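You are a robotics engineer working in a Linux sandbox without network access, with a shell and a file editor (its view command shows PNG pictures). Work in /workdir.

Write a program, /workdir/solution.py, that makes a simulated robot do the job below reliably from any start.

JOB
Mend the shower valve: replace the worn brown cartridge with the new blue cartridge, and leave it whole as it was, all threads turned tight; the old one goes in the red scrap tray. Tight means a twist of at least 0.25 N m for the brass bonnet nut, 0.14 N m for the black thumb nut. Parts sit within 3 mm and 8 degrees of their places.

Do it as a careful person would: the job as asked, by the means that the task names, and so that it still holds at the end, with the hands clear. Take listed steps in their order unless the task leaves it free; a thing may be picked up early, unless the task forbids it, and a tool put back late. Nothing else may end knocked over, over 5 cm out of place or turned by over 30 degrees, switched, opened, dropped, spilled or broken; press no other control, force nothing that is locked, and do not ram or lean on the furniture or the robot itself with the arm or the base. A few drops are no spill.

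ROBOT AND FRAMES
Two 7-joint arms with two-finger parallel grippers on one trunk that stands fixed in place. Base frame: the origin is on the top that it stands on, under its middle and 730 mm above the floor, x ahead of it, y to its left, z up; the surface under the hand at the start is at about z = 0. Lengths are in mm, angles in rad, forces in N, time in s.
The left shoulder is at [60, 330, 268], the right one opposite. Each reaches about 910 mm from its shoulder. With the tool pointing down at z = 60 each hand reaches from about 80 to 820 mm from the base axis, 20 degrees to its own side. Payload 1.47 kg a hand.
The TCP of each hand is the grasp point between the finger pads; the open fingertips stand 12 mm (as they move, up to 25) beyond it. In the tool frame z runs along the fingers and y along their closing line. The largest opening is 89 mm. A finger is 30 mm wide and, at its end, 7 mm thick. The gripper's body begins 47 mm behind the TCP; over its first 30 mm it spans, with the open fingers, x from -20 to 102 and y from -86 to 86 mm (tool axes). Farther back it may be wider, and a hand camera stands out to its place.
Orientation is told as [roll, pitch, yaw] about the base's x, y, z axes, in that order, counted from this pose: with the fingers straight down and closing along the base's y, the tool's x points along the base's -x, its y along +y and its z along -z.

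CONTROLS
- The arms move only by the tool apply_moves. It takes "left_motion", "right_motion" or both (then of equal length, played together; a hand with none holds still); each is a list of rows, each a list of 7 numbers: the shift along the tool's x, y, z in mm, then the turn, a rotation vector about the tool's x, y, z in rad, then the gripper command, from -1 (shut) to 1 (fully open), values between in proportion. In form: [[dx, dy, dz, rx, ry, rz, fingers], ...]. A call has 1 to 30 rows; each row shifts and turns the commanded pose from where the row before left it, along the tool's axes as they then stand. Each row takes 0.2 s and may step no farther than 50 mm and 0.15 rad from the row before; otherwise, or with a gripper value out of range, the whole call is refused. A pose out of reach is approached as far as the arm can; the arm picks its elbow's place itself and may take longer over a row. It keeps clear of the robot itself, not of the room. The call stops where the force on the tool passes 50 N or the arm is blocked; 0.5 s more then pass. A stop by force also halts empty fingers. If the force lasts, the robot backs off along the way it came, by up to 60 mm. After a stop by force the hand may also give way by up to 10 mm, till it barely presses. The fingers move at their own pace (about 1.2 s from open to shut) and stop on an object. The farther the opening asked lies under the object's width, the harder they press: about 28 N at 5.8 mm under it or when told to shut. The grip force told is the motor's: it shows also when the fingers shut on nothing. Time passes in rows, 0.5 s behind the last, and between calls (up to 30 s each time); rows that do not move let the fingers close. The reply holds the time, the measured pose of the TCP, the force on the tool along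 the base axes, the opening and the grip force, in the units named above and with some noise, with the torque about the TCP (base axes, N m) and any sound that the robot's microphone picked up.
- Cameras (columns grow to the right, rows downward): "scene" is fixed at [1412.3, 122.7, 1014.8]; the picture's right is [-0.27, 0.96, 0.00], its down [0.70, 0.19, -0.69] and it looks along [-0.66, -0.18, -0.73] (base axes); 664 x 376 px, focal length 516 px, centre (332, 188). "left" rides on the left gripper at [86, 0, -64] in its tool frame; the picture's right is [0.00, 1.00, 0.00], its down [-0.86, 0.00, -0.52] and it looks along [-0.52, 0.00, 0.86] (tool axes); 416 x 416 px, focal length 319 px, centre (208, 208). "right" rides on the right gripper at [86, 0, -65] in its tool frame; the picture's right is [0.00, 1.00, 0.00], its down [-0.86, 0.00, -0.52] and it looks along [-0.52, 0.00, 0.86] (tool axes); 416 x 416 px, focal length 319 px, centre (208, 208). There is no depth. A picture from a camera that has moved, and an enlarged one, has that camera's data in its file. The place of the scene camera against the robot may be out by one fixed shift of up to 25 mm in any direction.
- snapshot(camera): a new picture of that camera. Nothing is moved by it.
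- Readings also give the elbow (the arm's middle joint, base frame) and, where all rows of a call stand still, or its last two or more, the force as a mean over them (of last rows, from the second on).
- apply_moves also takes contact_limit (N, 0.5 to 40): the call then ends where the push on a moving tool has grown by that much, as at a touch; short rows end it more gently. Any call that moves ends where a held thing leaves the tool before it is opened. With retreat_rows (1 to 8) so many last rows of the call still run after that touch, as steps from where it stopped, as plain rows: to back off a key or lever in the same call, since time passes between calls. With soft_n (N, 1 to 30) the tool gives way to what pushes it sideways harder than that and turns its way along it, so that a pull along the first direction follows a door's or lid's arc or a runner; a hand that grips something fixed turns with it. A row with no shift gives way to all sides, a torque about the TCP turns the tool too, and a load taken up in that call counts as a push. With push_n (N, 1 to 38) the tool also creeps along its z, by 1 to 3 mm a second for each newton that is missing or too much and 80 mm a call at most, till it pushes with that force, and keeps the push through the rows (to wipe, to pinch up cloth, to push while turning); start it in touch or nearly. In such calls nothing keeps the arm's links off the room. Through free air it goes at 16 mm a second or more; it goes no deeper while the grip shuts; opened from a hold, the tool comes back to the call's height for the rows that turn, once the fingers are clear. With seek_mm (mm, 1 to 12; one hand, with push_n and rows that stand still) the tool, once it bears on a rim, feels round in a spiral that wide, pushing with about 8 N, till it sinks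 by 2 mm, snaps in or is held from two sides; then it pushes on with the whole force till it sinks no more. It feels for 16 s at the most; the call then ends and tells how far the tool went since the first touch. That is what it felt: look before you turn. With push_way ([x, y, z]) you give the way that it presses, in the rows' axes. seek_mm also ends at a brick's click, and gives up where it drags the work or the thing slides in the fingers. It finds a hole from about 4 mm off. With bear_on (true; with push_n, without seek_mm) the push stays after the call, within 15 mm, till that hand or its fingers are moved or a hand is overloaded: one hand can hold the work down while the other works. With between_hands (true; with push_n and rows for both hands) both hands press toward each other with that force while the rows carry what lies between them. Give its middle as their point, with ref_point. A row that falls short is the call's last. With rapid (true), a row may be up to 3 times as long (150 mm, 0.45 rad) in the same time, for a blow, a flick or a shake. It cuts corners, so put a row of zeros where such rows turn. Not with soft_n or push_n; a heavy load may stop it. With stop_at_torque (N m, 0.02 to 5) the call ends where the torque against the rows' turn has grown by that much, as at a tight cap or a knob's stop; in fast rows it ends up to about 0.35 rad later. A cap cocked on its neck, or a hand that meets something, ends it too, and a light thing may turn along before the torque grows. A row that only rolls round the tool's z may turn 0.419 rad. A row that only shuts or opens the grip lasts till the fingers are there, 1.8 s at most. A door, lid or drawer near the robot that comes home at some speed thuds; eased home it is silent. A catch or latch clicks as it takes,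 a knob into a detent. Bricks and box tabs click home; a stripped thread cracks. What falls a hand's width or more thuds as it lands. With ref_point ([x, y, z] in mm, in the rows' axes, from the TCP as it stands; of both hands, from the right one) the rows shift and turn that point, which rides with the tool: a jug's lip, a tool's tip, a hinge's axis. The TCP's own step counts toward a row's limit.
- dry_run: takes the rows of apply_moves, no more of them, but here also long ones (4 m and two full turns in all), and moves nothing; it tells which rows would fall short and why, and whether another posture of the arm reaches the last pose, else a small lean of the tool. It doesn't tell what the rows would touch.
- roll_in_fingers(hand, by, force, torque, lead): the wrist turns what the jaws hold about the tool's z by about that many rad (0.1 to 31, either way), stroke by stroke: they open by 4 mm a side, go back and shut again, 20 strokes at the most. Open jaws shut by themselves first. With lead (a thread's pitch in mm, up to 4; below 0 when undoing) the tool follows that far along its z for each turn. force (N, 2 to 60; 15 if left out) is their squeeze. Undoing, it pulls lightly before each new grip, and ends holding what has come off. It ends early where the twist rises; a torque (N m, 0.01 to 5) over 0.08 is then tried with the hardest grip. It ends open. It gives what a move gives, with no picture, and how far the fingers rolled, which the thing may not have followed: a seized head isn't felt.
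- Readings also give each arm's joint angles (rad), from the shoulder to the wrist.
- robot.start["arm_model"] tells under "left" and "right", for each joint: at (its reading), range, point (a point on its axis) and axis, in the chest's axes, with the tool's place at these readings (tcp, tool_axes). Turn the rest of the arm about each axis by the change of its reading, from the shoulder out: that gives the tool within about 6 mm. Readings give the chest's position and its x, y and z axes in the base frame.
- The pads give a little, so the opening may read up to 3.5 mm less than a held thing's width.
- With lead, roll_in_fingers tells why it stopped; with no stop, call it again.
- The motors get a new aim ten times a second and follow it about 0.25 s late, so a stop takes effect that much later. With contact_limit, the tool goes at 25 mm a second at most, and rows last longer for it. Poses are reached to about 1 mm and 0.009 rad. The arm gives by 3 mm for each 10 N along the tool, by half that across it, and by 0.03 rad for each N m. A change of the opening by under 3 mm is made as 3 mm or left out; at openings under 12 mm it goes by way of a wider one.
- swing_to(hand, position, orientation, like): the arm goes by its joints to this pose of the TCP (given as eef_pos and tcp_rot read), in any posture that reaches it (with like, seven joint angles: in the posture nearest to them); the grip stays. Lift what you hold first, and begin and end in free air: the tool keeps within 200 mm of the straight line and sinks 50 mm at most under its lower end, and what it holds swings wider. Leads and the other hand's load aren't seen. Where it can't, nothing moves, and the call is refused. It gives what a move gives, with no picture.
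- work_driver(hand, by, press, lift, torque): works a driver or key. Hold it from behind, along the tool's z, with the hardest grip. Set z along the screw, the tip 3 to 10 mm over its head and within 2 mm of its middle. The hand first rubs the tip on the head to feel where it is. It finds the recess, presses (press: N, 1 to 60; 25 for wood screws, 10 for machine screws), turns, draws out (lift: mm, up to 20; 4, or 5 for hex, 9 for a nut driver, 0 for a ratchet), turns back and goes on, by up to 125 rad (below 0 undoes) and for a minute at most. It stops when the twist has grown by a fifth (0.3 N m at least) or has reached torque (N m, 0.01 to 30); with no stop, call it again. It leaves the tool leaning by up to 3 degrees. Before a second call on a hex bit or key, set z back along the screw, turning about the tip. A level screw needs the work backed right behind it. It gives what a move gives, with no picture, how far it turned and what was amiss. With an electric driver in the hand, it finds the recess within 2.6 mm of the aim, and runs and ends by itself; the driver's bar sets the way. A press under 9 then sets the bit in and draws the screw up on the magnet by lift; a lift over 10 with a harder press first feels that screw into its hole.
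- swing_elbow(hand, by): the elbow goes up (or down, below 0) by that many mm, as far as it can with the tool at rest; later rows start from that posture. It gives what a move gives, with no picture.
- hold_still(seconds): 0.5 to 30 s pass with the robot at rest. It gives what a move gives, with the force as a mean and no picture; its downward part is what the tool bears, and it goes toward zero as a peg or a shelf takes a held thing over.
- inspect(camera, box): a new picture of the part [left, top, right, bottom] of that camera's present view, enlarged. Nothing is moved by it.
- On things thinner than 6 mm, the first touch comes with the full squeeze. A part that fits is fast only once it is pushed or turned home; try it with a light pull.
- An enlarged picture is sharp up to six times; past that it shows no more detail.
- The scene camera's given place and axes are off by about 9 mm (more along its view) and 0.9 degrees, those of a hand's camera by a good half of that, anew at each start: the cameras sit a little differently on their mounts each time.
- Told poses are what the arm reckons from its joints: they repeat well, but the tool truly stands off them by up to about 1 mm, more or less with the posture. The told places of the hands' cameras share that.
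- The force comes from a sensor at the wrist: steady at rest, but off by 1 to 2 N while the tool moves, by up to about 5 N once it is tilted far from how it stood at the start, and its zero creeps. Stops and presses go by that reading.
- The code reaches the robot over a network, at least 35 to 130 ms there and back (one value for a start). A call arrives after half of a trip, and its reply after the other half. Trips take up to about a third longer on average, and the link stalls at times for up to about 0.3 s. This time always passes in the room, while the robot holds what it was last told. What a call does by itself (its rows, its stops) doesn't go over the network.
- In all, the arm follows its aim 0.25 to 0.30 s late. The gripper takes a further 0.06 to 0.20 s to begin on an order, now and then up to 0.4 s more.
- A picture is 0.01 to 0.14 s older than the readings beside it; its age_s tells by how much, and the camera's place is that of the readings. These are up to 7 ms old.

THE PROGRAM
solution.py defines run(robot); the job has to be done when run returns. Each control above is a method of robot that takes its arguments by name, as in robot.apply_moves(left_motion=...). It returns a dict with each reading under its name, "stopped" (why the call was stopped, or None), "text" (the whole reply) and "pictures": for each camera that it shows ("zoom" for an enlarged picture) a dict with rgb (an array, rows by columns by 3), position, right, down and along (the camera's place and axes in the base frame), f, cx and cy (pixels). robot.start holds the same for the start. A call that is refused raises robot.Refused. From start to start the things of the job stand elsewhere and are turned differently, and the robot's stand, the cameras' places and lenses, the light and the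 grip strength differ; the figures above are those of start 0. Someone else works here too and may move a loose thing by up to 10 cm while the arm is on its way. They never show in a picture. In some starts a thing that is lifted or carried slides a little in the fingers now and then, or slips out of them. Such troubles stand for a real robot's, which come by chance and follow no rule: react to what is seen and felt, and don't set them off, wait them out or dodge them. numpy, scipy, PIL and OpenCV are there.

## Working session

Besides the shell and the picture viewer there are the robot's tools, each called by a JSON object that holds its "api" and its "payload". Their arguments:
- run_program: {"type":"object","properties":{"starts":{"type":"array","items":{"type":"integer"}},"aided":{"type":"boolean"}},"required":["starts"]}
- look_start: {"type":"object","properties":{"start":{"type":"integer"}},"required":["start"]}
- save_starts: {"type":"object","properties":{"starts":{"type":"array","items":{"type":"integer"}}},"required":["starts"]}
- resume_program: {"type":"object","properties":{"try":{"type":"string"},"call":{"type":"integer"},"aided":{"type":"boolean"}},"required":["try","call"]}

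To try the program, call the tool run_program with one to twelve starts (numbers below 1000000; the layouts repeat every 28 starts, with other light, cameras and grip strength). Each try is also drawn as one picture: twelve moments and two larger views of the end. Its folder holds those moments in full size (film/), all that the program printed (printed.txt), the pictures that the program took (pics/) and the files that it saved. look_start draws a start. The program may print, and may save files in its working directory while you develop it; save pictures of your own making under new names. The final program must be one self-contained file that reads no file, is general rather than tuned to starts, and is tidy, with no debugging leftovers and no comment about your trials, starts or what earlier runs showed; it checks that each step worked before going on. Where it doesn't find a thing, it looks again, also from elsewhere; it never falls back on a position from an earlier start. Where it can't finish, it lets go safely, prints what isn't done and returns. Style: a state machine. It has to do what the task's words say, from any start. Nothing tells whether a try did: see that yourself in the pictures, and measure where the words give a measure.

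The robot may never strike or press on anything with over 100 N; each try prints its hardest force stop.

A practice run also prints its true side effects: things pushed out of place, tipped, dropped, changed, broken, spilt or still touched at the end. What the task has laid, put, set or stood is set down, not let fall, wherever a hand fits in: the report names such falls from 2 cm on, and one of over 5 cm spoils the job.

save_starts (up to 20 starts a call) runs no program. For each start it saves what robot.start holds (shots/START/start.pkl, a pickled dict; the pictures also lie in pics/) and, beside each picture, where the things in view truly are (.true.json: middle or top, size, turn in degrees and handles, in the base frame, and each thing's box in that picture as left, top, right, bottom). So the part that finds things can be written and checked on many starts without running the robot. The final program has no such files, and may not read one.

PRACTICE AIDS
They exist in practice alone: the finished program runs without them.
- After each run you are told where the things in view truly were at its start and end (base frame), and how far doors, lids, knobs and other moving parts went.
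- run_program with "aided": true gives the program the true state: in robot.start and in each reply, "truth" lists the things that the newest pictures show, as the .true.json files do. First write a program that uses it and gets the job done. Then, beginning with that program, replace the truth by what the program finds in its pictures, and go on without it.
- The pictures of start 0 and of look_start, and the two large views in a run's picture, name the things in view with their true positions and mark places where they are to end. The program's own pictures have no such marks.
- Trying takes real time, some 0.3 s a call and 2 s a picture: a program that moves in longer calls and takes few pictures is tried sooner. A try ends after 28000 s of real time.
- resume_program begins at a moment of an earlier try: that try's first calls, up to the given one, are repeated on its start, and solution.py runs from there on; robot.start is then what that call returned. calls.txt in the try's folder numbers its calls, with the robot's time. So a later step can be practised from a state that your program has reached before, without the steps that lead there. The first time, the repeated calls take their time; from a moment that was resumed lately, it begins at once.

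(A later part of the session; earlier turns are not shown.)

```bash
cd /workdir; cat src/30_view.py src/40_arm.py
```

```text
# ---------------------------------------------------------------- pictures

def ramp(values, off, on):
    return np.clip((values - off) / (on - off), 0, 1)


# How surely a pixel has each colour, from how much warmer, greener and lighter it is than the board.
COLOURS = {
    "blue": lambda warm, green, light: ramp(warm, -0.68, -1.02),
    "red": lambda warm, green, light: ramp(green, -0.2, -0.35),
    "brass": lambda warm, green, light: ramp(warm, 0.12, 0.3) * ramp(green, 0.05, 0.14),
    "brown": lambda warm, green, light: ((0.4 * ramp(warm, -0.6, -0.3) + 0.6 * ramp(warm, 0.04, 0.12))
                                         * ramp(green, -0.3, -0.2)),
    "grey": lambda warm, green, light: ramp(warm, -0.12, -0.28) * ramp(warm, -1.0, -0.8),
    "black": lambda warm, green, light: ramp(warm, -0.1, -0.25) * ramp(warm, -1.0, -0.8) * ramp(light, 0.0, -0.25),
    "pale": lambda warm, green, light: ramp(warm, -0.12, -0.28) * ramp(warm, -1.0, -0.8) * ramp(light, -0.8, -0.4),
    "white": lambda warm, green, light: ramp(warm, -0.12, -0.28) * ramp(light, 0.1, 0.4),
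    "paper": lambda warm, green, light: 0.25 + 0.75 * ramp(warm, -0.08, -0.22) * ramp(light, -0.3, 0.0),
    "wood": lambda warm, green, light: ramp(np.abs(warm), 0.2, 0.1) * ramp(np.abs(green), 0.12, 0.06),
}


class Eye:
    """What has been learnt about the hand camera: its true seat, and how the board looks to it."""

    def __init__(self, picture, tool):
        axes = np.array([picture[k] for k in ("right", "down", "along")], float).T
        self.mount = self.told_mount = tool.inverse() * Pose(picture["position"], rot(rotvec(axes)))
        self.f, self.centre = picture["f"], vec(picture["cx"], picture["cy"])
        self.wood = vec(135, 105, 72)


class View:
    """One picture of the hand camera. `load` is the shape and pose of what the fingers held."""

    def __init__(self, picture, eye, tool, gap, load=None):
        self.rgb = np.asarray(picture["rgb"], np.float32)
        self.f, self.centre = picture["f"], vec(picture["cx"], picture["cy"]) - 0.5
        self.eye, self.tool, self.gap, self.load = eye, tool, round(gap), load
        self.kept = {}

    def keep(self, key, make):
        if key not in self.kept:
            self.kept[key] = make()

    def halved(self):
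        view = copy.copy(self)
        view.rgb, view.f, view.centre, view.kept = cv2.pyrDown(self.rgb), self.f / 2, self.centre / 2, {}
        return view

    def shrunk(self, point, scale):
        """The view with no less than that many pixels per mm at the point, if it has more."""
        if self.scale(point) < 2 * scale or len(self.rgb) < 100:
            return self
        return self.keep("halved", self.halved).shrunk(point, scale)

    @property
    def camera(self):
        return self.tool * self.eye.mount

    def pixel(self, points, camera=None):
        q = (camera or self.camera).local(points)
        return self.centre + self.f * q[..., :2] / np.maximum(q[..., 2:], 10.0)

    def ray(self, pixel):
        return unit(self.camera.R @ vec(*(pixel - self.centre) / self.f, 1))

    def at_height(self, pixel, z):
        ray, eye = self.ray(pixel), self.camera.p
        return eye + ray * (z - eye[2]) / min(ray[2], -1e-3)

    def scale(self, point):
        """Pixels per mm at that point."""
        return self.f / max(norm(point - self.camera.p), 10.0)

    def silhouette(self, shape, pose):
        mask = np.zeros(self.rgb.shape[:2], np.uint8)
        camera = self.camera
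        for hull in shape.hulls:
            corners = np.round(8 * self.pixel(pose(hull), camera)).astype(np.int32)
            cv2.fillConvexPoly(mask, cv2.convexHull(corners), 1, shift=3)
        return mask

    def shadow_of(self, solids, grown=2):
        """The pixels that these shapes cover, and a few more round them."""
        mask = np.zeros(self.rgb.shape[:2], np.uint8)
        for shape, pose in solids:
            mask |= self.silhouette(shape, pose)
        return cv2.dilate(mask, np.ones((2 * grown + 1, 2 * grown + 1), np.uint8)) > 0

    @property
    def behind_load(self):
        return self.keep("load", lambda: self.shadow_of([self.load] if self.load else []))

    @property
    def behind_hand(self):
        return self.keep("hand", lambda: self.shadow_of([(fingers(self.gap), self.tool)]) | self.behind_load)

    def shows(self, points):
        """Which points are in the picture, and behind neither the fingers nor their load."""
        pixels = np.round(self.pixel(points)).astype(int)
        inside = np.clip(pixels, 2, np.array(self.rgb.shape[1::-1]) - 3)
        seen = (pixels == inside).all(1) & ~self.behind_load[inside[:, 1], inside[:, 0]]
        doubtful = seen & self.behind_hand[inside[:, 1], inside[:, 0]]
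        eye, points = self.tool.local(self.camera.p), self.tool.local(points[doubtful])
        near = eye + (points - eye) * np.minimum(1, 150 / np.linalg.norm(points - eye, axis=1))[:, None]
        seen[doubtful] = ~fingers(self.gap).hides(near, eye, 0.8)
        return seen

    def colour(self, name):
        """How surely each pixel has that colour. "dark" is much darker than what lies round it."""
        def make():
            r, g, b = np.log((cv2.GaussianBlur(self.rgb, (0, 0), 0.7) + 6) / (self.eye.wood + 6)).transpose(2, 0, 1)
            light = ((r + g + b) / 3).astype(np.float32)
            if name == "dark":
                return ramp(cv2.morphologyEx(light, cv2.MORPH_BLACKHAT, np.ones((41, 41), np.uint8)), 0.35, 0.75)
            return COLOURS[name](r - b, g - (r + b) / 2, light).astype(np.float32)
        return self.keep(name, make)

    def blobs(self, name):
        """The middles and areas of the patches of that colour."""
        mask = (self.colour(name) > 0.5) & ~self.behind_hand
        mask = cv2.morphologyEx(mask.astype(np.uint8), cv2.MORPH_OPEN, np.ones((3, 3), np.uint8))
        _, _, stats, middles = cv2.connectedComponentsWithStats(mask)
        return list(zip(middles[1:], stats[1:, cv2.CC_STAT_AREA]))

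    @staticmethod
    def sample(image, pixels):
        grid = np.ascontiguousarray(pixels.reshape(-1, 2), np.float32)
        count = len(grid)
        grid = np.vstack([grid, np.zeros((256 - count % 256, 2), np.float32)]).reshape(-1, 256, 2)
        values = cv2.remap(image, grid, None, cv2.INTER_LINEAR, borderMode=cv2.BORDER_REPLICATE)
        return values.reshape(grid.size // 2, -1)[:count].reshape(pixels.shape[:-1] + image.shape[2:])

    @property
    def tones(self):
        return self.keep("tones", lambda: cv2.GaussianBlur(16 * np.sqrt(self.rgb + 4), (0, 0), 0.8))

    def ridges(self):
        """For eight directions, how surely an edge faces that way at or next to each pixel."""
        dx, dy = (cv2.Sobel(self.tones, -1, *order) / 8 for order in ((1, 0), (0, 1)))
        whole = (dx ** 2 + dy ** 2).mean(-1) + 1e-6
        squares = [((dx * np.cos(a) + dy * np.sin(a)) ** 2).mean(-1) for a in around(16)[:8]]
        return np.array([cv2.dilate((s / whole) ** 3 * s / (s + 16), np.ones((3, 3), np.uint8)) for s in squares])

    def edges_of(self, shape, pose):
        """The shape's edge points in sight (own frame), their pixels and the edges' normals."""
        points, ways = shape.outline(pose.local(self.camera.p), 3 / self.scale(pose(shape.middle)))
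        seen = self.shows(pose(points))
        points, ways = points[seen], ways[seen]
        pixels = self.pixel(pose(points))
        along = unit(self.pixel(pose(points + 0.1 * ways)) - pixels)
        return points, pixels, along[:, ::-1] * (1, -1)


# ---------------------------------------------------------------- fitting shapes to pictures

WAYS = np.eye(6)                        # a fit may shift along x, y, z and turn about them
SLIDE, RISE, SHIFT = WAYS[:2], WAYS[2:3], WAYS[:3]
SLIDE_AND_TURN, SHIFT_AND_TURN = WAYS[[0, 1, 5]], WAYS[[0, 1, 2, 5]]


class Edges:
    """Where a picture shows a shape's edges, looked for within `reach` mm of where they should be."""

    def __init__(self, view, shape, pose, reach):
        place = pose(shape.middle)
        self.view = view = view.shrunk(place, 3 / reach)
        self.window = window = max(2.0, reach * view.scale(place))
        self.points, pixels, self.normals = view.edges_of(shape, pose)
        offsets = 0.5 * np.arange(-round(2 * window) - 2, round(2 * window) + 3)
        across = pixels[:, None] + offsets[:, None] * self.normals[:, None]
        along = self.normals[:, None, ::-1] * (1, -1)
        profile = sum(view.sample(view.tones, across + k * along) for k in (-1, 0, 1)) / 3
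        slope = np.sqrt(((profile[:, 2:] - profile[:, :-2]) ** 2).mean(-1))
        left, middle, right, offsets = slope[:, :-2], slope[:, 1:-1], slope[:, 2:], offsets[2:-2]
        merit = np.sqrt(middle) * ((middle >= left) & (middle >= right)) / (1 + (offsets / window) ** 2)
        row, best = np.arange(len(pixels)), merit.argmax(1)
        a, b, c = left[row, best], middle[row, best], right[row, best]
        self.offsets = offsets[best] + 0.25 * np.clip((a - c) / np.minimum(a - 2 * b + c, -1e-6), -1, 1)
        self.found = (self.normals * pixels).sum(1) + self.offsets
        self.clear = np.where(merit[row, best] > 0, b ** 2 / (b ** 2 + 9), 0)

    def misses(self, pose, camera=None):
        pixels = self.view.pixel(pose(self.points), camera)
        return self.clear * ((self.normals * pixels).sum(1) - self.found) / self.window


def narrowing(reach, least=0.4):
    return np.geomspace(reach, least, 2 + int(np.log(reach / least) / 0.55))


def solve(misses, count):
    return least_squares(misses, np.zeros(count), loss="cauchy", f_scale=0.25, max_nfev=12).x


def fit(shape, pose, views, ways=SLIDE, reach=4.0):
    """Moves the pose in the given ways till the shape's edges lie on those in the pictures."""
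    ways = ways / vec(1, 1, 1, *[shape.radius] * 3)
    for window in narrowing(reach):
        edges = [Edges(view, shape, pose, window) for view in views]

        def misses(x):
            moved = pose.nudged(x @ ways, shape.middle)
            return np.concatenate([e.misses(moved) for e in edges] + [0.1 * x / window])

        pose = pose.nudged(solve(misses, len(ways)) @ ways, shape.middle)
    return pose


def fit_mount(shape, pose, views, eye, reach):
    """Fits the shape's place on its level and the camera's true seat to several pictures."""
    steps = vec(1, 1, 0.01, 1, 1, 1, 0.005, 0.005, 0.005)
    for window in narrowing(reach):
        edges = [Edges(view, shape, pose, window) for view in views]

        def unpack(x):
            return pose.nudged((x * steps)[:3] @ SLIDE_AND_TURN), eye.mount.nudged((x * steps)[3:])

        def misses(x):
            moved, mount = unpack(x)
            return np.concatenate([e.misses(moved, e.view.tool * mount) for e in edges] + [0.1 * x / window])

        pose, eye.mount = unpack(solve(misses, 9))
    return pose


def agreement(shape, pose, views, reach=1.6):
    """The share of the shape's edges that the pictures show where the pose puts them."""
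    edges = [Edges(view, shape, pose, reach) for view in views]
    good = sum((e.clear / (1 + (e.offsets / max(1.0, 0.35 * e.window)) ** 4)).sum() for e in edges)
    return good / max(20, sum(len(e.points) for e in edges))


def best_fit(shape, starts, views, ways, reach, enough=0.75):
    """The best of the fits from several starting poses, and its agreement."""
    best = (None, -1.0)
    for start in starts:
        pose = fit(shape, start, views, ways, reach)
        best = max(best, (pose, agreement(shape, pose, views)), key=lambda found: found[1])
        if best[1] > enough:
            break
    return best


class Paintwork:
    """Scores poses of a thing by how its pieces cover their colours in some pictures."""

    def __init__(self, thing, place, views, known=()):
        self.shape, self.maps = thing.shape, []
        for view in views:
            view = view.shrunk(place, 18 / thing.shape.radius)
            in_sight = ~view.behind_hand & ~view.shadow_of(known, 0)
            for name, piece in thing.paints:
                self.maps.append((view, piece, ((2 * view.colour(name) - 1) * in_sight).astype(np.float32),
                                  in_sight.astype(np.uint8)))

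    def score(self, pose):
        return sum(float(worth[view.silhouette(piece, pose) > 0].sum()) for view, piece, worth, _ in self.maps)

    def share(self, pose):
        """From -1, where the thing's outline holds none of its colours, to 1."""
        area = sum(int((view.silhouette(piece, pose) & in_sight).sum()) for view, piece, _, in_sight in self.maps)
        return self.score(pose) / max(area, 20)

    def climb(self, pose, ways, step):
        """The best pose that ever shorter steps lead to."""
        ways = ways / vec(1, 1, 1, *[self.shape.radius] * 3)
        best = self.score(pose)
        for _ in range(60):
            before = best
            for way in np.vstack([ways, -ways]):
                trial = pose.nudged(way * step, self.shape.middle)
                score = self.score(trial)
                if score > best:
                    best, pose = score, trial
            if best == before:
                step /= 2
                if step < self.shape.radius / 60:
                    break
        return pose


# ---------------------------------------------------------------- the arm

class Setback(Exception):
    """A step has not worked; the message says how."""


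class Dropped(Setback):
    """What the fingers held has slipped out."""


def attitude(pose):
    """A tool pose's lean from straight down (a rotation vector) and its camera's bearing."""
    lean = swing(-Z, pose.axis)
    return rotvec(lean), bearing(lean.T @ pose.R[:, 0])


def line(start, goal, step=45.0, roll=None):
    """Poses a row apart from start to goal. `roll` says which way round the camera goes."""
    (lean0, side0), (lean1, side1) = attitude(start), attitude(goal)
    roll = wrap(side1 - side0) if roll is None else roll
    count = int(np.ceil(max(norm(goal.p - start.p) / step, (abs(roll) + norm(lean1 - lean0)) / 0.14, 1)))
    return [Pose(start.p + t * (goal.p - start.p), rot(lean0 + t * (lean1 - lean0)) @ hand_axes(side0 + t * roll))
            for t in np.arange(1, count + 1) / count]


class Arm:
    """One arm: its readings, the pose it was last sent to, and moves made of rows."""

    WRIST_LENGTH, WRIST_OFFSET, FOREARM_RADIUS, SPAN, ROLL_RANGE = 247.0, 76.0, 52.0, 648.0, 2.45

    def __init__(self, robot, side):
        self.robot, self.side = robot, side
        self.shoulder = vec(*robot.start["chest position"]) + robot.start["arm_model"][side]["point"][0]
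        self.held_width = None
        self.read(robot.start)
        self.aim, self.opening, self.idle_force = self.pose, self.gap, self.reading

    def read(self, reply):
        self.text, side = reply["text"], self.side
        turn = Rotation.from_euler("xyz", reply[side + "_tcp_rot"]).as_matrix()
        self.pose = Pose(reply[side + "_eef_pos"], turn @ DOWN)
        self.reading = vec(*reply[side + "_wrist_force"])
        self.gap, self.last_joint = reply[side + "_finger_gap"], reply[side + "_joint angles"][6]
        whole = not reply["stopped"] and "out of reach" not in self.text
        if not whole:
            self.aim = self.pose
        if self.held_width and (self.gap < self.held_width - 6 or "left the tool" in self.text):
            self.held_width = None
            raise Dropped("it slipped out of the fingers")
        return whole

    @property
    def force(self):
        return self.reading - self.idle_force

    def azimuth(self, point):
        return bearing(point - self.shoulder)

    def roll_of(self, pose):
        """How far the camera is turned from pointing away from the shoulder."""
        return wrap(attitude(pose)[1] - self.azimuth(pose((0, 0, -self.WRIST_LENGTH))))

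    def roll_to(self, goal):
        """The turn of the camera that leads to the goal without passing the last joint's stop."""
        now = wrap(self.roll_of(self.aim) + self.last_joint) - self.last_joint
        rough = self.roll_of(goal) - now
        return rough + wrap(attitude(goal)[1] - attitude(self.aim)[1] - rough)

    def reaches(self, pose, spare=6.0):
        wrist = pose((0, 0, -self.WRIST_LENGTH)) - self.shoulder
        span = np.hypot(wrist @ pose.axis, norm(np.cross(wrist, pose.axis)) - self.WRIST_OFFSET)
        return (span < self.SPAN - spare and norm(wrist[:2]) > 220 and abs(self.roll_of(pose)) < self.ROLL_RANGE)

    def forearm(self, pose):
        """Points along the lowest line that the forearm may take with the tool at this pose."""
        wrist = pose((0, 0, -self.WRIST_LENGTH))
        inward = self.shoulder - wrist
        joint = wrist + self.WRIST_OFFSET * unit(inward - pose.axis * (inward @ pose.axis))
        return joint + np.outer(np.arange(0, 250, 10), unit(self.shoulder - joint))

    def rows(self, path):
        grip = float(np.clip(2 * self.opening / WIDE_OPEN - 1, -1, 1))
        return [[*map(float, a.local(b.p)), *map(float, rotvec(a.R.T @ b.R)), grip]
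                for a, b in zip([self.aim] + path, path)]

    def could_follow(self, path):
        rows = self.rows(path[::-int(np.ceil(len(path) / 30))][::-1])
        return "would fall short" not in self.robot.dry_run(**{self.side + "_motion": rows})["text"]

    def play(self, path, **options):
        """Sends the tool through the poses, a row each. Tells whether nothing stopped it."""
        for first in range(0, len(path), 30):
            rows = self.rows(path[first:first + 30])
            self.aim = path[first:first + 30][-1]
            if not self.read(self.robot.apply_moves(**{self.side + "_motion": rows}, **options)):
                return False
        return True

    def fly(self, path):
        """A move through free air."""
        goal = path[-1]
        if not self.play(path):
            raise Setback("the arm did not get where it was sent")
        self.idle_force = self.reading
        if norm(self.pose.p - goal.p) > 1.3 or norm(rotvec(self.pose.R.T @ goal.R)) > 0.013:
            self.aim = self.pose
            self.play(line(self.aim, goal))

    def feel(self, goal, limit=4.0):
        """A slow move that ends at a touch. Tells whether it went all the way."""
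        return self.play(line(self.aim, goal, 4.0), contact_limit=limit)

    def lean_on(self, depth):
        """One short step down, or up, that also gives way to any sideways force."""
        sideways = flat(self.force)
        self.play([self.aim.shifted(0.25 * sideways * (norm(sideways) > 1) - Z * depth)])

    def relax(self):
        """Takes the strain out of the arm: the tool then neither pushes nor pulls."""
        if norm(self.force) > 6:
            self.play([self.pose])
        for _ in range(4):
            if norm(self.force) < 2.5:
                break
            self.play([self.aim.shifted(self.force * (0.2, 0.2, 0.45))])
        self.aim = self.pose

    def set_fingers(self, opening):
        self.held_width, self.opening = None, opening
        self.play([self.aim])

    def roll_in_fingers(self, **how):
        """Gives the angle that the fingers rolled."""
        self.held_width = None
        self.read(self.robot.roll_in_fingers(hand=self.side, **how))
        self.aim, self.opening = self.pose, self.gap
        rolled = re.search(r"fingers rolled: (\S+)", self.text)
        return abs(float(rolled.group(1))) if rolled else 0.0

    def picture(self, box=None):
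        if box is None:
            return self.robot.snapshot(camera=self.side)["pictures"][self.side]
        return self.robot.inspect(camera=self.side, box=box)["pictures"]["zoom"]
```

```bash
cd /workdir; cat src/50_bench.py src/55_guess.py
```

```text
# ---------------------------------------------------------------- the bench

class Bench:
    """All the things, where they are known to be, and the room between them."""

    GRID = np.mgrid[-415:416:5.0, -215:116:5.0, BOARD_TOP:BOARD_TOP + 1][..., 0].transpose(1, 2, 0)

    def __init__(self):
        self.board, self.bare = Thing("board", BOARD), None
        self.valve = Thing("valve", VALVE, [("brass", NECK + PIPES + POSTS)])
        self.leaflet = Thing("leaflet", SHEET, [("paper", SHEET)], BEHIND_SHEET)
        self.tray = Thing("red scrap tray", TRAY, [("red", TRAY)])
        self.knob = Part("knob", KNOB, [("pale", KNOB)], (0, 0, 139), 29, [(17, 44)],
                         STEM.at(0, 0, CARTRIDGE_SEAT))
        self.nuts = [thumb_nut(-60), thumb_nut(60)]
        self.plate = Part("cover plate", PLATE, [("grey", PLATE)], (0, 0, 118), 30, [(11, 40)], POSTS)
        self.bonnet = Part("brass bonnet nut", BONNET, [("brass", BONNET)], (0, 0, 88), 34, [(13, 50)],
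                           NECK, Thread(1.5, 4.5, 0.35))
        self.old = cartridge("worn cartridge", [("brass", STEM), ("brown", BARREL)])
        self.new = cartridge("new cartridge", [("blue", BARREL), ("brass", STEM)])
        self.new.seated = False
        self.parts = [self.knob, *self.nuts, self.plate, self.bonnet, self.old, self.new]
        self.face = sum((part.shape.at(*part.seat) for part in (self.plate, *self.nuts, self.knob)), Shape())

    def known(self, but=()):
        things = [self.valve, self.leaflet, self.tray, *self.parts]
        return [thing for thing in things if thing.pose is not None and thing not in but]

    def assembly(self):
        """The valve's shape with all that is on it."""
        return sum((part.shape.at(*part.seat) for part in self.parts if part.seated), VALVE)

    def seat_of(self, part):
        return self.valve.pose * Pose(part.seat)

    def put_valve(self, pose):
        self.valve.pose = pose
        for part in self.parts:
            if part.seated:
                part.pose = self.seat_of(part)

    def over_floor(self, points):
        """The heights of points over the board or, beside it, over the table."""
        if self.board.pose is None:
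            return points[:, 2] - BOARD_TOP
        return np.minimum(points[:, 2], BOARD.distance(self.board.pose.local(points)))

    def among_things(self, points, but=(), enough=40.0):
        """How far each point is from the nearest thing, if that is less than enough."""
        room = np.full(len(points), enough)
        for thing in self.known(but):
            local = thing.pose.local(points)
            near = np.linalg.norm(local - thing.solid.middle, axis=1) < thing.solid.radius + enough
            if near.any():
                room[near] = np.minimum(room[near], thing.solid.distance(local[near]))
        return room

    def room(self, tool, gap, load=None, but=()):
        """The least room round the hand and its load (a part and its pose in the tool)."""
        points, spare = hand_points(round(gap))
        points = tool(points)
        room = (self.among_things(points, but, 55.0) - spare).min()
        if load:
            room = min(room, self.among_things((tool * load[1])(load[0].skin), but).min())
        return room

    def headroom(self, tool, gap):
        """The least room under the hand."""
        points, spare = hand_points(round(gap))
        return (self.over_floor(tool(points)) - spare).min()

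    def from_board_edge(self, points):
        """How far inside the board's edge each point lies, seen from above."""
        low, high = BOARD.boxes[0]
        local = self.board.pose.local(points)
        return np.minimum(local - low, high - local)[..., :2].min(-1)

    def in_sight(self, eye, point, clear, but=()):
        """Whether nothing stands between the eye and a ball of that radius round the point."""
        steps = np.arange(clear, norm(eye - point), 3.0)[:, None]
        return self.among_things(point + steps * unit(eye - point), but).min() > 1

    def painted(self, colour, but=()):
        """The shapes and poses of the known things that show this colour."""
        alike = {"black": ("black", "blue"), "grey": ("grey", "pale", "black"),
                 "pale": ("grey", "pale")}.get(colour, (colour,))
        return [(piece, thing.pose) for thing in self.known(but) for name, piece in thing.paints
                if name in alike or thing is self.leaflet]

    def map_bare_wood(self, views):
        """Notes for each spot of the board how far round it the pictures show nothing but wood."""
        bare = np.zeros(self.GRID.shape[:2], bool)
        for view in views:
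            grey = view.tones.mean(-1)
            busy = np.hypot(cv2.Sobel(grey, -1, 1, 0), cv2.Sobel(grey, -1, 0, 1)) > 40
            plain = (view.colour("wood") > 0.5) & ~busy & ~view.behind_hand
            plain &= ~view.shadow_of([(thing.solid, thing.pose) for thing in self.known()])
            plain[[0, -1]] = plain[:, [0, -1]] = False
            bare |= view.sample(plain.astype(np.float32), view.pixel(self.board.pose(self.GRID))) > 0.5
        bare[[0, -1]] = bare[:, [0, -1]] = False
        self.bare = 5 * cv2.distanceTransform(bare.astype(np.uint8), cv2.DIST_L2, 5)

    def bare_round(self, points):
        """How far the board is bare round the spots under these points."""
        cells = np.round((self.board.pose.local(points) - self.GRID[0, 0])[:, :2] / 5).astype(int)
        return self.bare[tuple(np.clip(cells, 0, np.array(self.bare.shape) - 1).T)]


# ---------------------------------------------------------------- finding a part however it lies

class Relief:
    """How high the board and the things on it stand, spot by spot."""

    CELL, CORNER, SIZE = 2.5, vec(-100, -900), (560, 640)

    def __init__(self, things):
        self.heights = np.zeros(self.SIZE, np.float32)
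        for thing in things:
            points = thing.pose(thing.shape.bulk)
            np.maximum.at(self.heights, self.cells(points), points[:, 2])
        self.heights = cv2.erode(self.heights, np.ones((3, 3), np.uint8))

    def cells(self, points):
        cells = np.clip((points[..., :2] - self.CORNER) / self.CELL, 0, np.subtract(self.SIZE, 1)).astype(int)
        return cells[..., 0], cells[..., 1]

    def rest(self, spots, offsets):
        """The spots, each raised or lowered till the lowest of the points round it just bears."""
        heights = self.heights[self.cells(spots[:, None] + offsets)]
        return np.c_[spots[:, :2], (heights - offsets[:, 2]).max(1)]


class Guesser:
    """Tries a part in all the ways it may have come to rest, to see which the pictures show."""

    UNSEEN = 0.3                        # the likeness of a point that a picture doesn't show
    TILTS = ((0, 1), (20, 8), (45, 12), (68, 16), (90, 30), (112, 16), (135, 12), (160, 8), (180, 1))
    PLATE_TILTS = ((0, 1), (20, 8), (45, 8), (70, 8), (180, 1))

    def __init__(self, bench, part, views):
        self.bench, self.part, self.views = bench, part, views
        self.step = part.shape.radius / 7
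        self.relief = Relief([bench.board, *bench.known([part, bench.leaflet])])
        self.turns = [rot(heading(way) * tilt * DEGREE) @ bench.valve.pose.R @ rot(Z * spin)
                      for tilt, ways in (self.TILTS if part.round else self.PLATE_TILTS) for way in around(ways)
                      for spin in ([0] if part.round else around(24)[:12])]
        self.inside = [(name, piece.middle + 0.75 * (piece.skin(piece.radius / 2) - piece.middle))
                       for name, piece in part.paints]

    def look_up(self, view, name, points, *layers):
        """What one of the view's maps holds at the points."""
        def make():
            maps = view.ridges() if name == "ridges" else view.colour(name).copy()
            maps[..., view.behind_hand] = maps[..., [0, -1]] = maps[..., [0, -1], :] = self.UNSEEN
            return maps

        pixels = np.clip(np.round(view.pixel(points)), 0, np.array(view.rgb.shape[1::-1]) - 1).astype(int)
        return view.keep(("map", name), make)[(*layers, pixels[..., 1], pixels[..., 0])]

    def likeness(self, R, middles, views):
        """How well the pictures show the part's edges and colours with its middle at each place."""
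        shape, scores = self.part.shape, []
        pose = Pose(middles.mean(0) - R @ shape.middle, R)
        for view in views:
            points, ways = shape.outline(pose.local(view.camera.p), 1.5 * self.step)
            along = view.pixel(pose(points + ways)) - view.pixel(pose(points))
            facing = np.round(np.arctan2(-along[:, 0], along[:, 1]) * 8 / np.pi).astype(int) % 8
            edges = self.look_up(view, "ridges", middles[:, None] + (points - shape.middle) @ R.T, facing)
            colours = [self.look_up(view, name, middles[:, None] + (inside - shape.middle) @ R.T).mean(1)
                       for name, inside in self.inside]
            scores.append(0.7 * edges.mean(1) + 0.3 * np.mean(colours, axis=0))
        return np.mean(scores, axis=0)

    def spots(self, centre, reach):
        """The spots round the centre that have the part's colour at or next to them."""
        bench, (name, _) = self.bench, self.part.paints[0]
        spots = np.mgrid[-reach:reach:self.step, -reach:reach:self.step, :1].reshape(3, -1).T + flat(centre)
        along, across, _ = bench.board.pose.local(spots).T
        aside, _, before = bench.leaflet.pose.local(spots + self.part.shape.radius * Z).T
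        spots = spots[(np.abs(along) < 520) & (-270 < across) & (across < 400) & ((np.abs(aside) > 210) | (before > 0))]
        coloured = np.zeros(len(spots))
        for shift in shifts(1, 1):
            near = self.relief.rest(spots + 3 * self.step * shift, vec((0, 0, -10)))
            coloured = np.maximum(coloured, np.mean([self.look_up(view, name, near) for view in self.views], axis=0))
        return spots[coloured > 0.42]

    def on_guide(self, R, centre, reach):
        """The places of the part's middle if it hangs on its guide or on the cartridge's stem."""
        seat = self.bench.seat_of(self.part).p
        if R[2, 2] < 0.9 or norm(flat(seat - centre)) > reach + 10:
            return np.zeros((0, 3))
        return seat + R @ self.part.shape.middle + np.outer(np.arange(0, 158 - seat[2], 2), Z)

    def guesses(self, centre, reach):
        """Poses within reach of the centre with their likenesses, the likeliest first."""
        shape, found = self.part.shape, []
        spots = self.spots(centre, reach)
        tiles = np.round((spots - flat(centre)) / 260)
        views = [view.shrunk(centre, 1.3 / self.step) for view in self.views]
        for R in self.turns:
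            offsets = (shape.skin(3 * self.step) - shape.middle) @ R.T
            groups = [self.relief.rest(spots[(tiles == tile).all(1)], offsets) for tile in np.unique(tiles, axis=0)]
            for middles in filter(len, groups + [self.on_guide(R, centre, reach)]):
                scores = self.likeness(R, middles, views)
                for _ in range(min(3, len(middles))):
                    best = middles[scores.argmax()]
                    found.append((scores.max(), Pose(best - R @ shape.middle, R)))
                    scores[np.linalg.norm(middles - best, axis=1) < shape.radius] = 0
        return sorted(found, key=lambda guess: -guess[0])

    def places(self, centre, reach):
        """The likeliest places of the part's middle, well apart from each other."""
        shape, places = self.part.shape, []
        for score, pose in self.guesses(centre, reach):
            if score > 0.3 and all(norm(pose(shape.middle) - other) > shape.radius + 10 for other in places):
                places.append(pose(shape.middle))
        return places

    def recognise(self, centre, reach):
        """The part's exact pose from close pictures, or None."""
        part, shape, views = self.part, self.part.shape, self.views
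        paint = Paintwork(part, centre, views)
        found, tried = [], []
        for _, guess in self.guesses(centre, reach)[:8]:
            pose = fit(shape, guess, views, WAYS, 1.5 * self.step)
            if any(np.abs(pose(shape.middle) + 20 * pose.axis - other).max() < 1 for other in tried):
                continue
            tried.append(pose(shape.middle) + 20 * pose.axis)
            flipped = pose.nudged(np.r_[0, 0, 0, np.pi * pose.R[:, 0]], shape.middle)
            for free in (pose, fit(shape, flipped, views, WAYS, 3)):
                excess = round(free.tilt / (np.pi / 2)) * np.pi / 2 - free.tilt
                square = free.nudged(np.r_[0, 0, 0, unit(np.cross(Z, free.axis)) * excess], shape.middle)
                for trial, favour in ((free, 1.0), (fit(shape, square, views, SHIFT_AND_TURN, 2), 1.15)):
                    if agreement(shape, trial, views) > 0.4 and paint.share(trial) > -0.2 and self.is_possible(trial):
                        edges = sum(len(view.edges_of(shape, trial)[0]) for view in views)
                        found.append((favour * (agreement(shape, trial, views, 1.0) - 0.3) * np.sqrt(edges), trial))
        return max(found, key=lambda item: item[0], default=(0, None))[1]

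    def is_possible(self, pose):
        """Whether the part can be there: not in the board, and not where something else is."""
        bench, points = self.bench, pose(self.part.skin)
        others = bench.among_things(points, [self.part, bench.valve, bench.old, bench.new])
        return bench.over_floor(points).min() > -3 and others.min() > -4
```

```bash
cd /workdir; cat src/60_look.py
```

```text
# ---------------------------------------------------------------- moving about and finding things

class Scout:
    """The working arm as it moves clear of the things and finds them with its camera."""

    def __init__(self, robot, bench):
        self.arm, self.bench = Arm(robot, "right"), bench
        self.eye = Eye(robot.start["pictures"]["right"], self.arm.pose)
        self.front = 0.0                # the bearing from the valve away from the leaflet
        self.load = None                # the part in the fingers, and its pose in the tool

    # ---- moving

    def is_free(self, tool):
        gap = max(self.arm.gap, self.arm.opening)
        if self.load and self.bench.over_floor((tool * self.load[1])(self.load[0].skin)).min() < 15:
            return False
        return self.bench.room(tool, gap, self.load) > 18 and self.bench.headroom(tool, gap) > 12

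    def drawn_in(self, tool):
        """The pose, brought toward the shoulder if it lies too far out."""
        inward = -heading(self.arm.azimuth(tool.p))
        nearer = (tool.shifted(inward * distance) for distance in range(0, 150, 10))
        return next(filter(self.arm.reaches, nearer), tool)

    def route(self, goal):
        """Up, across and down to the goal, no higher than is needed to pass clear of everything."""
        start, roll = self.arm.aim, self.arm.roll_to(goal)
        for height in np.arange(min(start.p[2], goal.p[2]), 440, 15):
            up, over = [self.drawn_in(end.raised_to(height)) if height > end.p[2] else end for end in (start, goal)]
            path = line(up, over, 25 if self.load else 45, roll)
            if all(map(self.is_free, [up] + path[::-1])):
                break
        if up is not start:
            path = line(start, up, 25) + [up] + path
        if over is not goal:
            path = path + [over] + line(over, goal, 25)
        return path

    def travel(self, goal):
        self.arm.fly(self.route(goal))

    # ---- taking pictures

    def view(self, point=None, half=None, past_load=True):
        """A picture from where the hand is, enlarged to show `half` mm round the point."""
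        arm, eye, box = self.arm, self.eye, None
        if half is not None:
            local = (arm.pose * eye.mount).local(point)
            size = max(35.0, half * eye.f / local[2])
            if size < 0.85 * eye.centre.min():
                middle = np.clip(eye.centre + eye.f * local[:2] / local[2], size, 2 * eye.centre - size)
                box = [int(round(edge)) for edge in (*(middle - size), *(middle + size))]
        load = (self.load[0].shape, arm.pose * self.load[1]) if self.load and past_load else None
        return View(arm.picture(box), eye, arm.pose, arm.gap, load)

    def viewpoint(self, point, distance, side, size):
        """A tool pose with the camera that far from the point and a clear sight of it, or None."""
        sight = vec(-np.sin(9 * DEGREE), 0, np.cos(9 * DEGREE)) if self.load else self.eye.mount.axis
        outward = heading(self.arm.azimuth(point) - np.pi / 2)
        ways = [(turn, lean) for turn in wrap(around(12)) for lean in np.arange(0, 61, 15) * DEGREE]
        for turn, lean in sorted(ways, key=lambda way: abs(way[0]) + 2.5 * way[1]):
            R = rot(outward * lean) @ hand_axes(side + turn)
            tool = Pose(point - R @ (self.eye.mount.p + distance * sight), R)
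            camera = tool(self.eye.mount.p)
            if (self.arm.reaches(tool, 15) and camera[2] - point[2] > 0.55 * distance and self.is_free(tool)
                    and self.bench.in_sight(camera, point, size)):
                return tool
        return None

    def go_to_see(self, point, distance, side=None, size=30.0):
        tool = self.viewpoint(point, distance, self.front if side is None else side, size)
        if tool is None:
            raise Setback("there is no place to look from")
        self.travel(tool)

    def look(self, point, distance, half=None, side=None, size=30.0):
        self.go_to_see(point, distance, side, size)
        return self.view(point, half)

    def overview(self, point, height, roll):
        """A picture from high over the point, with the camera turned so far from outward."""
        azimuth, shoulder = self.arm.azimuth(point), flat(self.arm.shoulder)
        place = shoulder + heading(azimuth) * np.clip(norm(flat(point) - shoulder), 360, 650)
        self.travel(self.drawn_in(Pose(place + Z * height, hand_axes(azimuth + roll))))
        return self.view()

    # ---- the first look round

    def spot_valve(self, view):
        """The whole valve's pose, or None: dark nuts on a colourless plate with wood all round it."""
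        rims = rectangle(1, 1, 0)
        frame = np.vstack([np.linspace(a, b, 5, endpoint=False) for a, b in rims])
        on_plate, off_plate = frame * (72, 45, 0) + 121 * Z, frame * (92, 67, 0) + 121 * Z
        nuts, knob = vec((60, 7, 135), (-60, 7, 135), (60, -7, 135), (-60, -7, 135)), frame * (10, 10, 0) + 172 * Z
        starts = []
        for pixel, area in view.blobs("dark"):
            point = view.at_height(pixel, 133)
            if 100 < area / view.scale(point) ** 2 < 1100 and norm(point - self.arm.shoulder) < 850:
                starts += [Pose(flat(point) + 60 * heading(yaw), rot(Z * yaw)) for yaw in around(36)]

        def likeness(pose):
            return sum(view.sample(view.colour(name), view.pixel(pose(points))).mean() * weight
                       for name, points, weight in (("grey", on_plate, 1), ("grey", off_plate, -1),
                                                    ("dark", nuts, 0.7), ("white", knob, 0.3)))

        pose, agreed = best_fit(self.bench.face, sorted(starts, key=likeness, reverse=True)[:8], [view],
                                SLIDE_AND_TURN, 8, 0.6)
        return pose if agreed > 0.35 and likeness(pose) > 1 else None

    def learn_wood(self, views):
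        ring = self.bench.valve.pose([r * heading(a) + Z * BOARD_TOP for r in (140, 180) for a in around(30)])
        colours = np.vstack([view.sample(view.rgb, view.pixel(ring[view.shows(ring)])) for view in views])
        warmth = np.log((colours[:, 0] + 6) / (colours[:, 2] + 6))
        wood = colours[(warmth > 0.35) & (warmth < 0.9)]
        if len(wood) > 10:
            self.eye.wood = np.median(wood, axis=0)
        for view in views:
            view.kept.clear()

    def spot_board(self, valve, views):
        """The board's pose. It lies square to the valve, one way round or the other."""
        starts = (valve.shifted(shift) * Pose((0, 0, 0), rot(Z * turn))
                  for shift in shifts(100, 25) for turn in (0, np.pi))
        pose, agreed = best_fit(BOARD, starts, views[1:], SLIDE, 14, 0.33)
        if agreed < 0.2:
            raise Setback("the board is not to be made out")
        return pose

    def spot_leaflet(self, board, views):
        """The leaflet stands behind the valve and leans away from it."""
        bench, leaflet = self.bench, self.bench.leaflet
        paint = Paintwork(leaflet, bench.valve.place, views, [(bench.assembly(), bench.valve.pose)])
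        starts = [board * Pose((0, 0, 0), rot(Z * yaw)) * Pose((0, away, 5), rot(X * 60 * DEGREE))
                  for yaw in (-0.5, -0.25, 0, 0.25, 0.5) for away in (90, 130, 170, 210, 260)]
        likeliest = sorted(starts, key=paint.score, reverse=True)[:4]
        stood = (paint.climb(start, SLIDE_AND_TURN, 20) for start in likeliest)
        guesses = (guess for pose in stood for guess in (pose, paint.climb(pose, WAYS, 20)))
        pose, agreed = best_fit(SHEET, guesses, views, WAYS, 25, 0.7)
        if agreed < 0.3:
            raise Setback("the leaflet is not to be seen")
        leaflet.pose = pose

    def survey(self, attempt):
        """Finds the valve, the board and the leaflet, and learns how the camera truly sits."""
        bench, arm, face = self.bench, self.arm, self.bench.face
        self.eye.mount = self.eye.told_mount
        stands = [(400, 37), (540, 30), (440, 55), (400, 0), (400, -40)]
        for radius, angle in stands[attempt % len(stands):] + stands[:attempt % len(stands)]:
            views = [self.overview(arm.shoulder + radius * heading(angle * DEGREE), 400, 135 * DEGREE)]
            pose = self.spot_valve(views[0])
            if pose is not None:
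                break
        else:
            raise Setback("the valve is not to be seen")
        views += [self.overview(pose.p, 370, roll * DEGREE) for roll in (135, 45, -45, -135)]
        pose = fit_mount(face, pose, views, self.eye, 16)
        if agreement(face, pose, views) < 0.4:
            raise Setback("what looked like the valve is not")
        bench.put_valve(pose)
        self.learn_wood(views)
        board = self.spot_board(pose, views)
        pose = Pose(pose.p, board.R)
        bench.put_valve(pose)
        self.spot_leaflet(board, views)
        self.front = bearing(-pose.R[:, 1])
        near = [self.look(pose((0, 0, 130)), distance, None, self.front + turn * DEGREE, 60)
                for turn, distance in ((0, 175), (90, 190), (180, 175))]
        bench.put_valve(fit_mount(face, pose, views + near, self.eye, 3))
        if agreement(face, bench.valve.pose, near) < 0.45:
            raise Setback("the pictures of the valve disagree")
        bench.board.pose = board
        self.search_tray(pose.p, views)
        self.search(bench.new, pose.p, views)
        bench.map_bare_wood(views)

    # ---- finding things

    def surroundings(self, first, views=None):
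        """Places with four pictures from high over each, beginning with the place given."""
        if views:
            yield first, views
        for centre in [first] + [self.bench.valve.pose((x, -50, 0)) for x in (0, 280, -280)]:
            yield centre, [self.overview(centre, 340, roll * DEGREE) for roll in (135, 45, -45, -135)]

    def fit_tray(self, point, views):
        tray = self.bench.tray
        paint = Paintwork(tray, point, views)
        starts = [Pose(flat(point) + Z * BOARD_TOP, rot(Z * yaw)) for yaw in around(8)[:4]]
        pose = max((paint.climb(start, SLIDE_AND_TURN, 8) for start in starts), key=paint.score)
        pose = fit(TRAY, pose, views, SLIDE_AND_TURN, 4)
        if paint.share(pose) < 0.2 or agreement(TRAY, pose, views) < 0.3:
            return False
        tray.pose = pose
        return True

    def search_tray(self, last, views=None):
        for _, views in self.surroundings(last, views):
            patches = [(view.at_height(pixel, 30), area, view) for view in views for pixel, area in view.blobs("red")]
            sizes = [(area / view.scale(point) ** 2, point) for point, area, view in patches
                     if norm(point - self.bench.valve.place) < 600]
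            for size, point in sorted(sizes, key=lambda item: -item[0])[:4]:
                if size > 2000 and self.fit_tray(point, views):
                    return
        raise Setback("the tray is not to be seen")

    def locate_tray(self):
        """Finds the tray anew. Gives the picture that shows it."""
        tray = self.bench.tray
        for _ in range(2):
            view = self.look(tray.place, 360, 130, size=90)
            if self.fit_tray(tray.place, [view]):
                return view
            self.search_tray(tray.place)
        raise Setback("the tray is not to be made out")

    def tray_is_under_hand(self):
        tray = self.bench.tray
        return Paintwork(tray, tray.place, [self.view()]).share(tray.pose) > 0.35

    def tray_is_filled(self):
        """Whether something of the cartridge's size hides the red inside of the tray."""
        view, tray = self.locate_tray(), self.bench.tray
        inside = (view.silhouette(slab(58, 43, 29, 30), tray.pose) > 0) & ~view.behind_hand
        return (view.colour("red")[inside] < 0.5).sum() / view.scale(tray.place) ** 2 > 700

    def examine(self, part, point, reach):
        """Looks closely at a place from three sides. Gives the part's pose if it is there."""
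        radius, views = part.shape.radius, []
        first = np.sign(self.arm.roll_of(self.arm.aim)) or 1
        for roll in (first * 110 * DEGREE, 0, -first * 110 * DEGREE):
            tool = self.viewpoint(point, 175 + radius, self.arm.azimuth(point) + roll, radius)
            if tool is not None:
                self.travel(tool)
                views.append(self.view(point, radius + reach + 5))
        return Guesser(self.bench, part, views).recognise(point, reach) if len(views) > 1 else None

    def search(self, part, last, views=None):
        part.pose, ruled_out = None, []
        for centre, views in self.surroundings(last, views):
            places = Guesser(self.bench, part, views).places(centre, 390)
            for place in [p for p in places if sum(norm(p - other) < 15 for other in ruled_out) < 2][:3]:
                part.pose = self.examine(part, place, 10 + part.shape.radius / 2)
                if part.pose is not None:
                    return
                ruled_out.append(place)
        raise Setback("it is not to be seen")

    def confirm(self, part):
        """Looks at the part where it is thought to be. Tells whether it is there."""
        shape, pose, radius = part.shape, part.pose, part.shape.radius
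        view = self.look(part.place, 175 + radius, 18 + radius, size=radius)
        ways = SLIDE if part.round else SLIDE_AND_TURN
        paint = Paintwork(part, part.place, [view], self.bench.painted(part.paints[0][0], [part]))
        pose, agreed = best_fit(shape, [pose, paint.climb(pose, ways, 3)], [view], ways, 3)
        if agreed < 0.45 or paint.share(pose) < -0.2:
            return False
        part.pose = pose
        return True

    def locate(self, part, last):
        """Finds the part: where it was left, next to that, or anywhere on the bench."""
        if part.pose is not None:
            last = part.place
            if part.pose.tilt < 0.02 and self.confirm(part):
                return
            part.pose = self.examine(part, last, 15 + part.shape.radius / 2)
        if part.pose is None:
            self.search(part, last)

    def locate_valve(self, side=None):
        """Finds the valve anew. Gives the picture that shows it."""
        bench, shape = self.bench, self.bench.assembly()
        for turn in (0, 60 * DEGREE, -60 * DEGREE):
            pose = bench.valve.pose
            view = self.look(pose((0, 0, 115)), 225, 100, (self.front if side is None else side) + turn, 70)
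            pose, agreed = best_fit(shape, [pose], [view], SLIDE_AND_TURN, 5)
            if agreed > 0.4:
                bench.put_valve(pose)
                return view
            wide = self.look(bench.valve.place, 380, None, size=120)
            starts = map(bench.valve.pose.shifted, shifts(105, 15))
            pose, agreed = best_fit(shape, starts, [wide], SLIDE_AND_TURN, 10, 0.55)
            if agreed > 0.35:
                bench.put_valve(pose)
        raise Setback("the valve is not to be made out")
```

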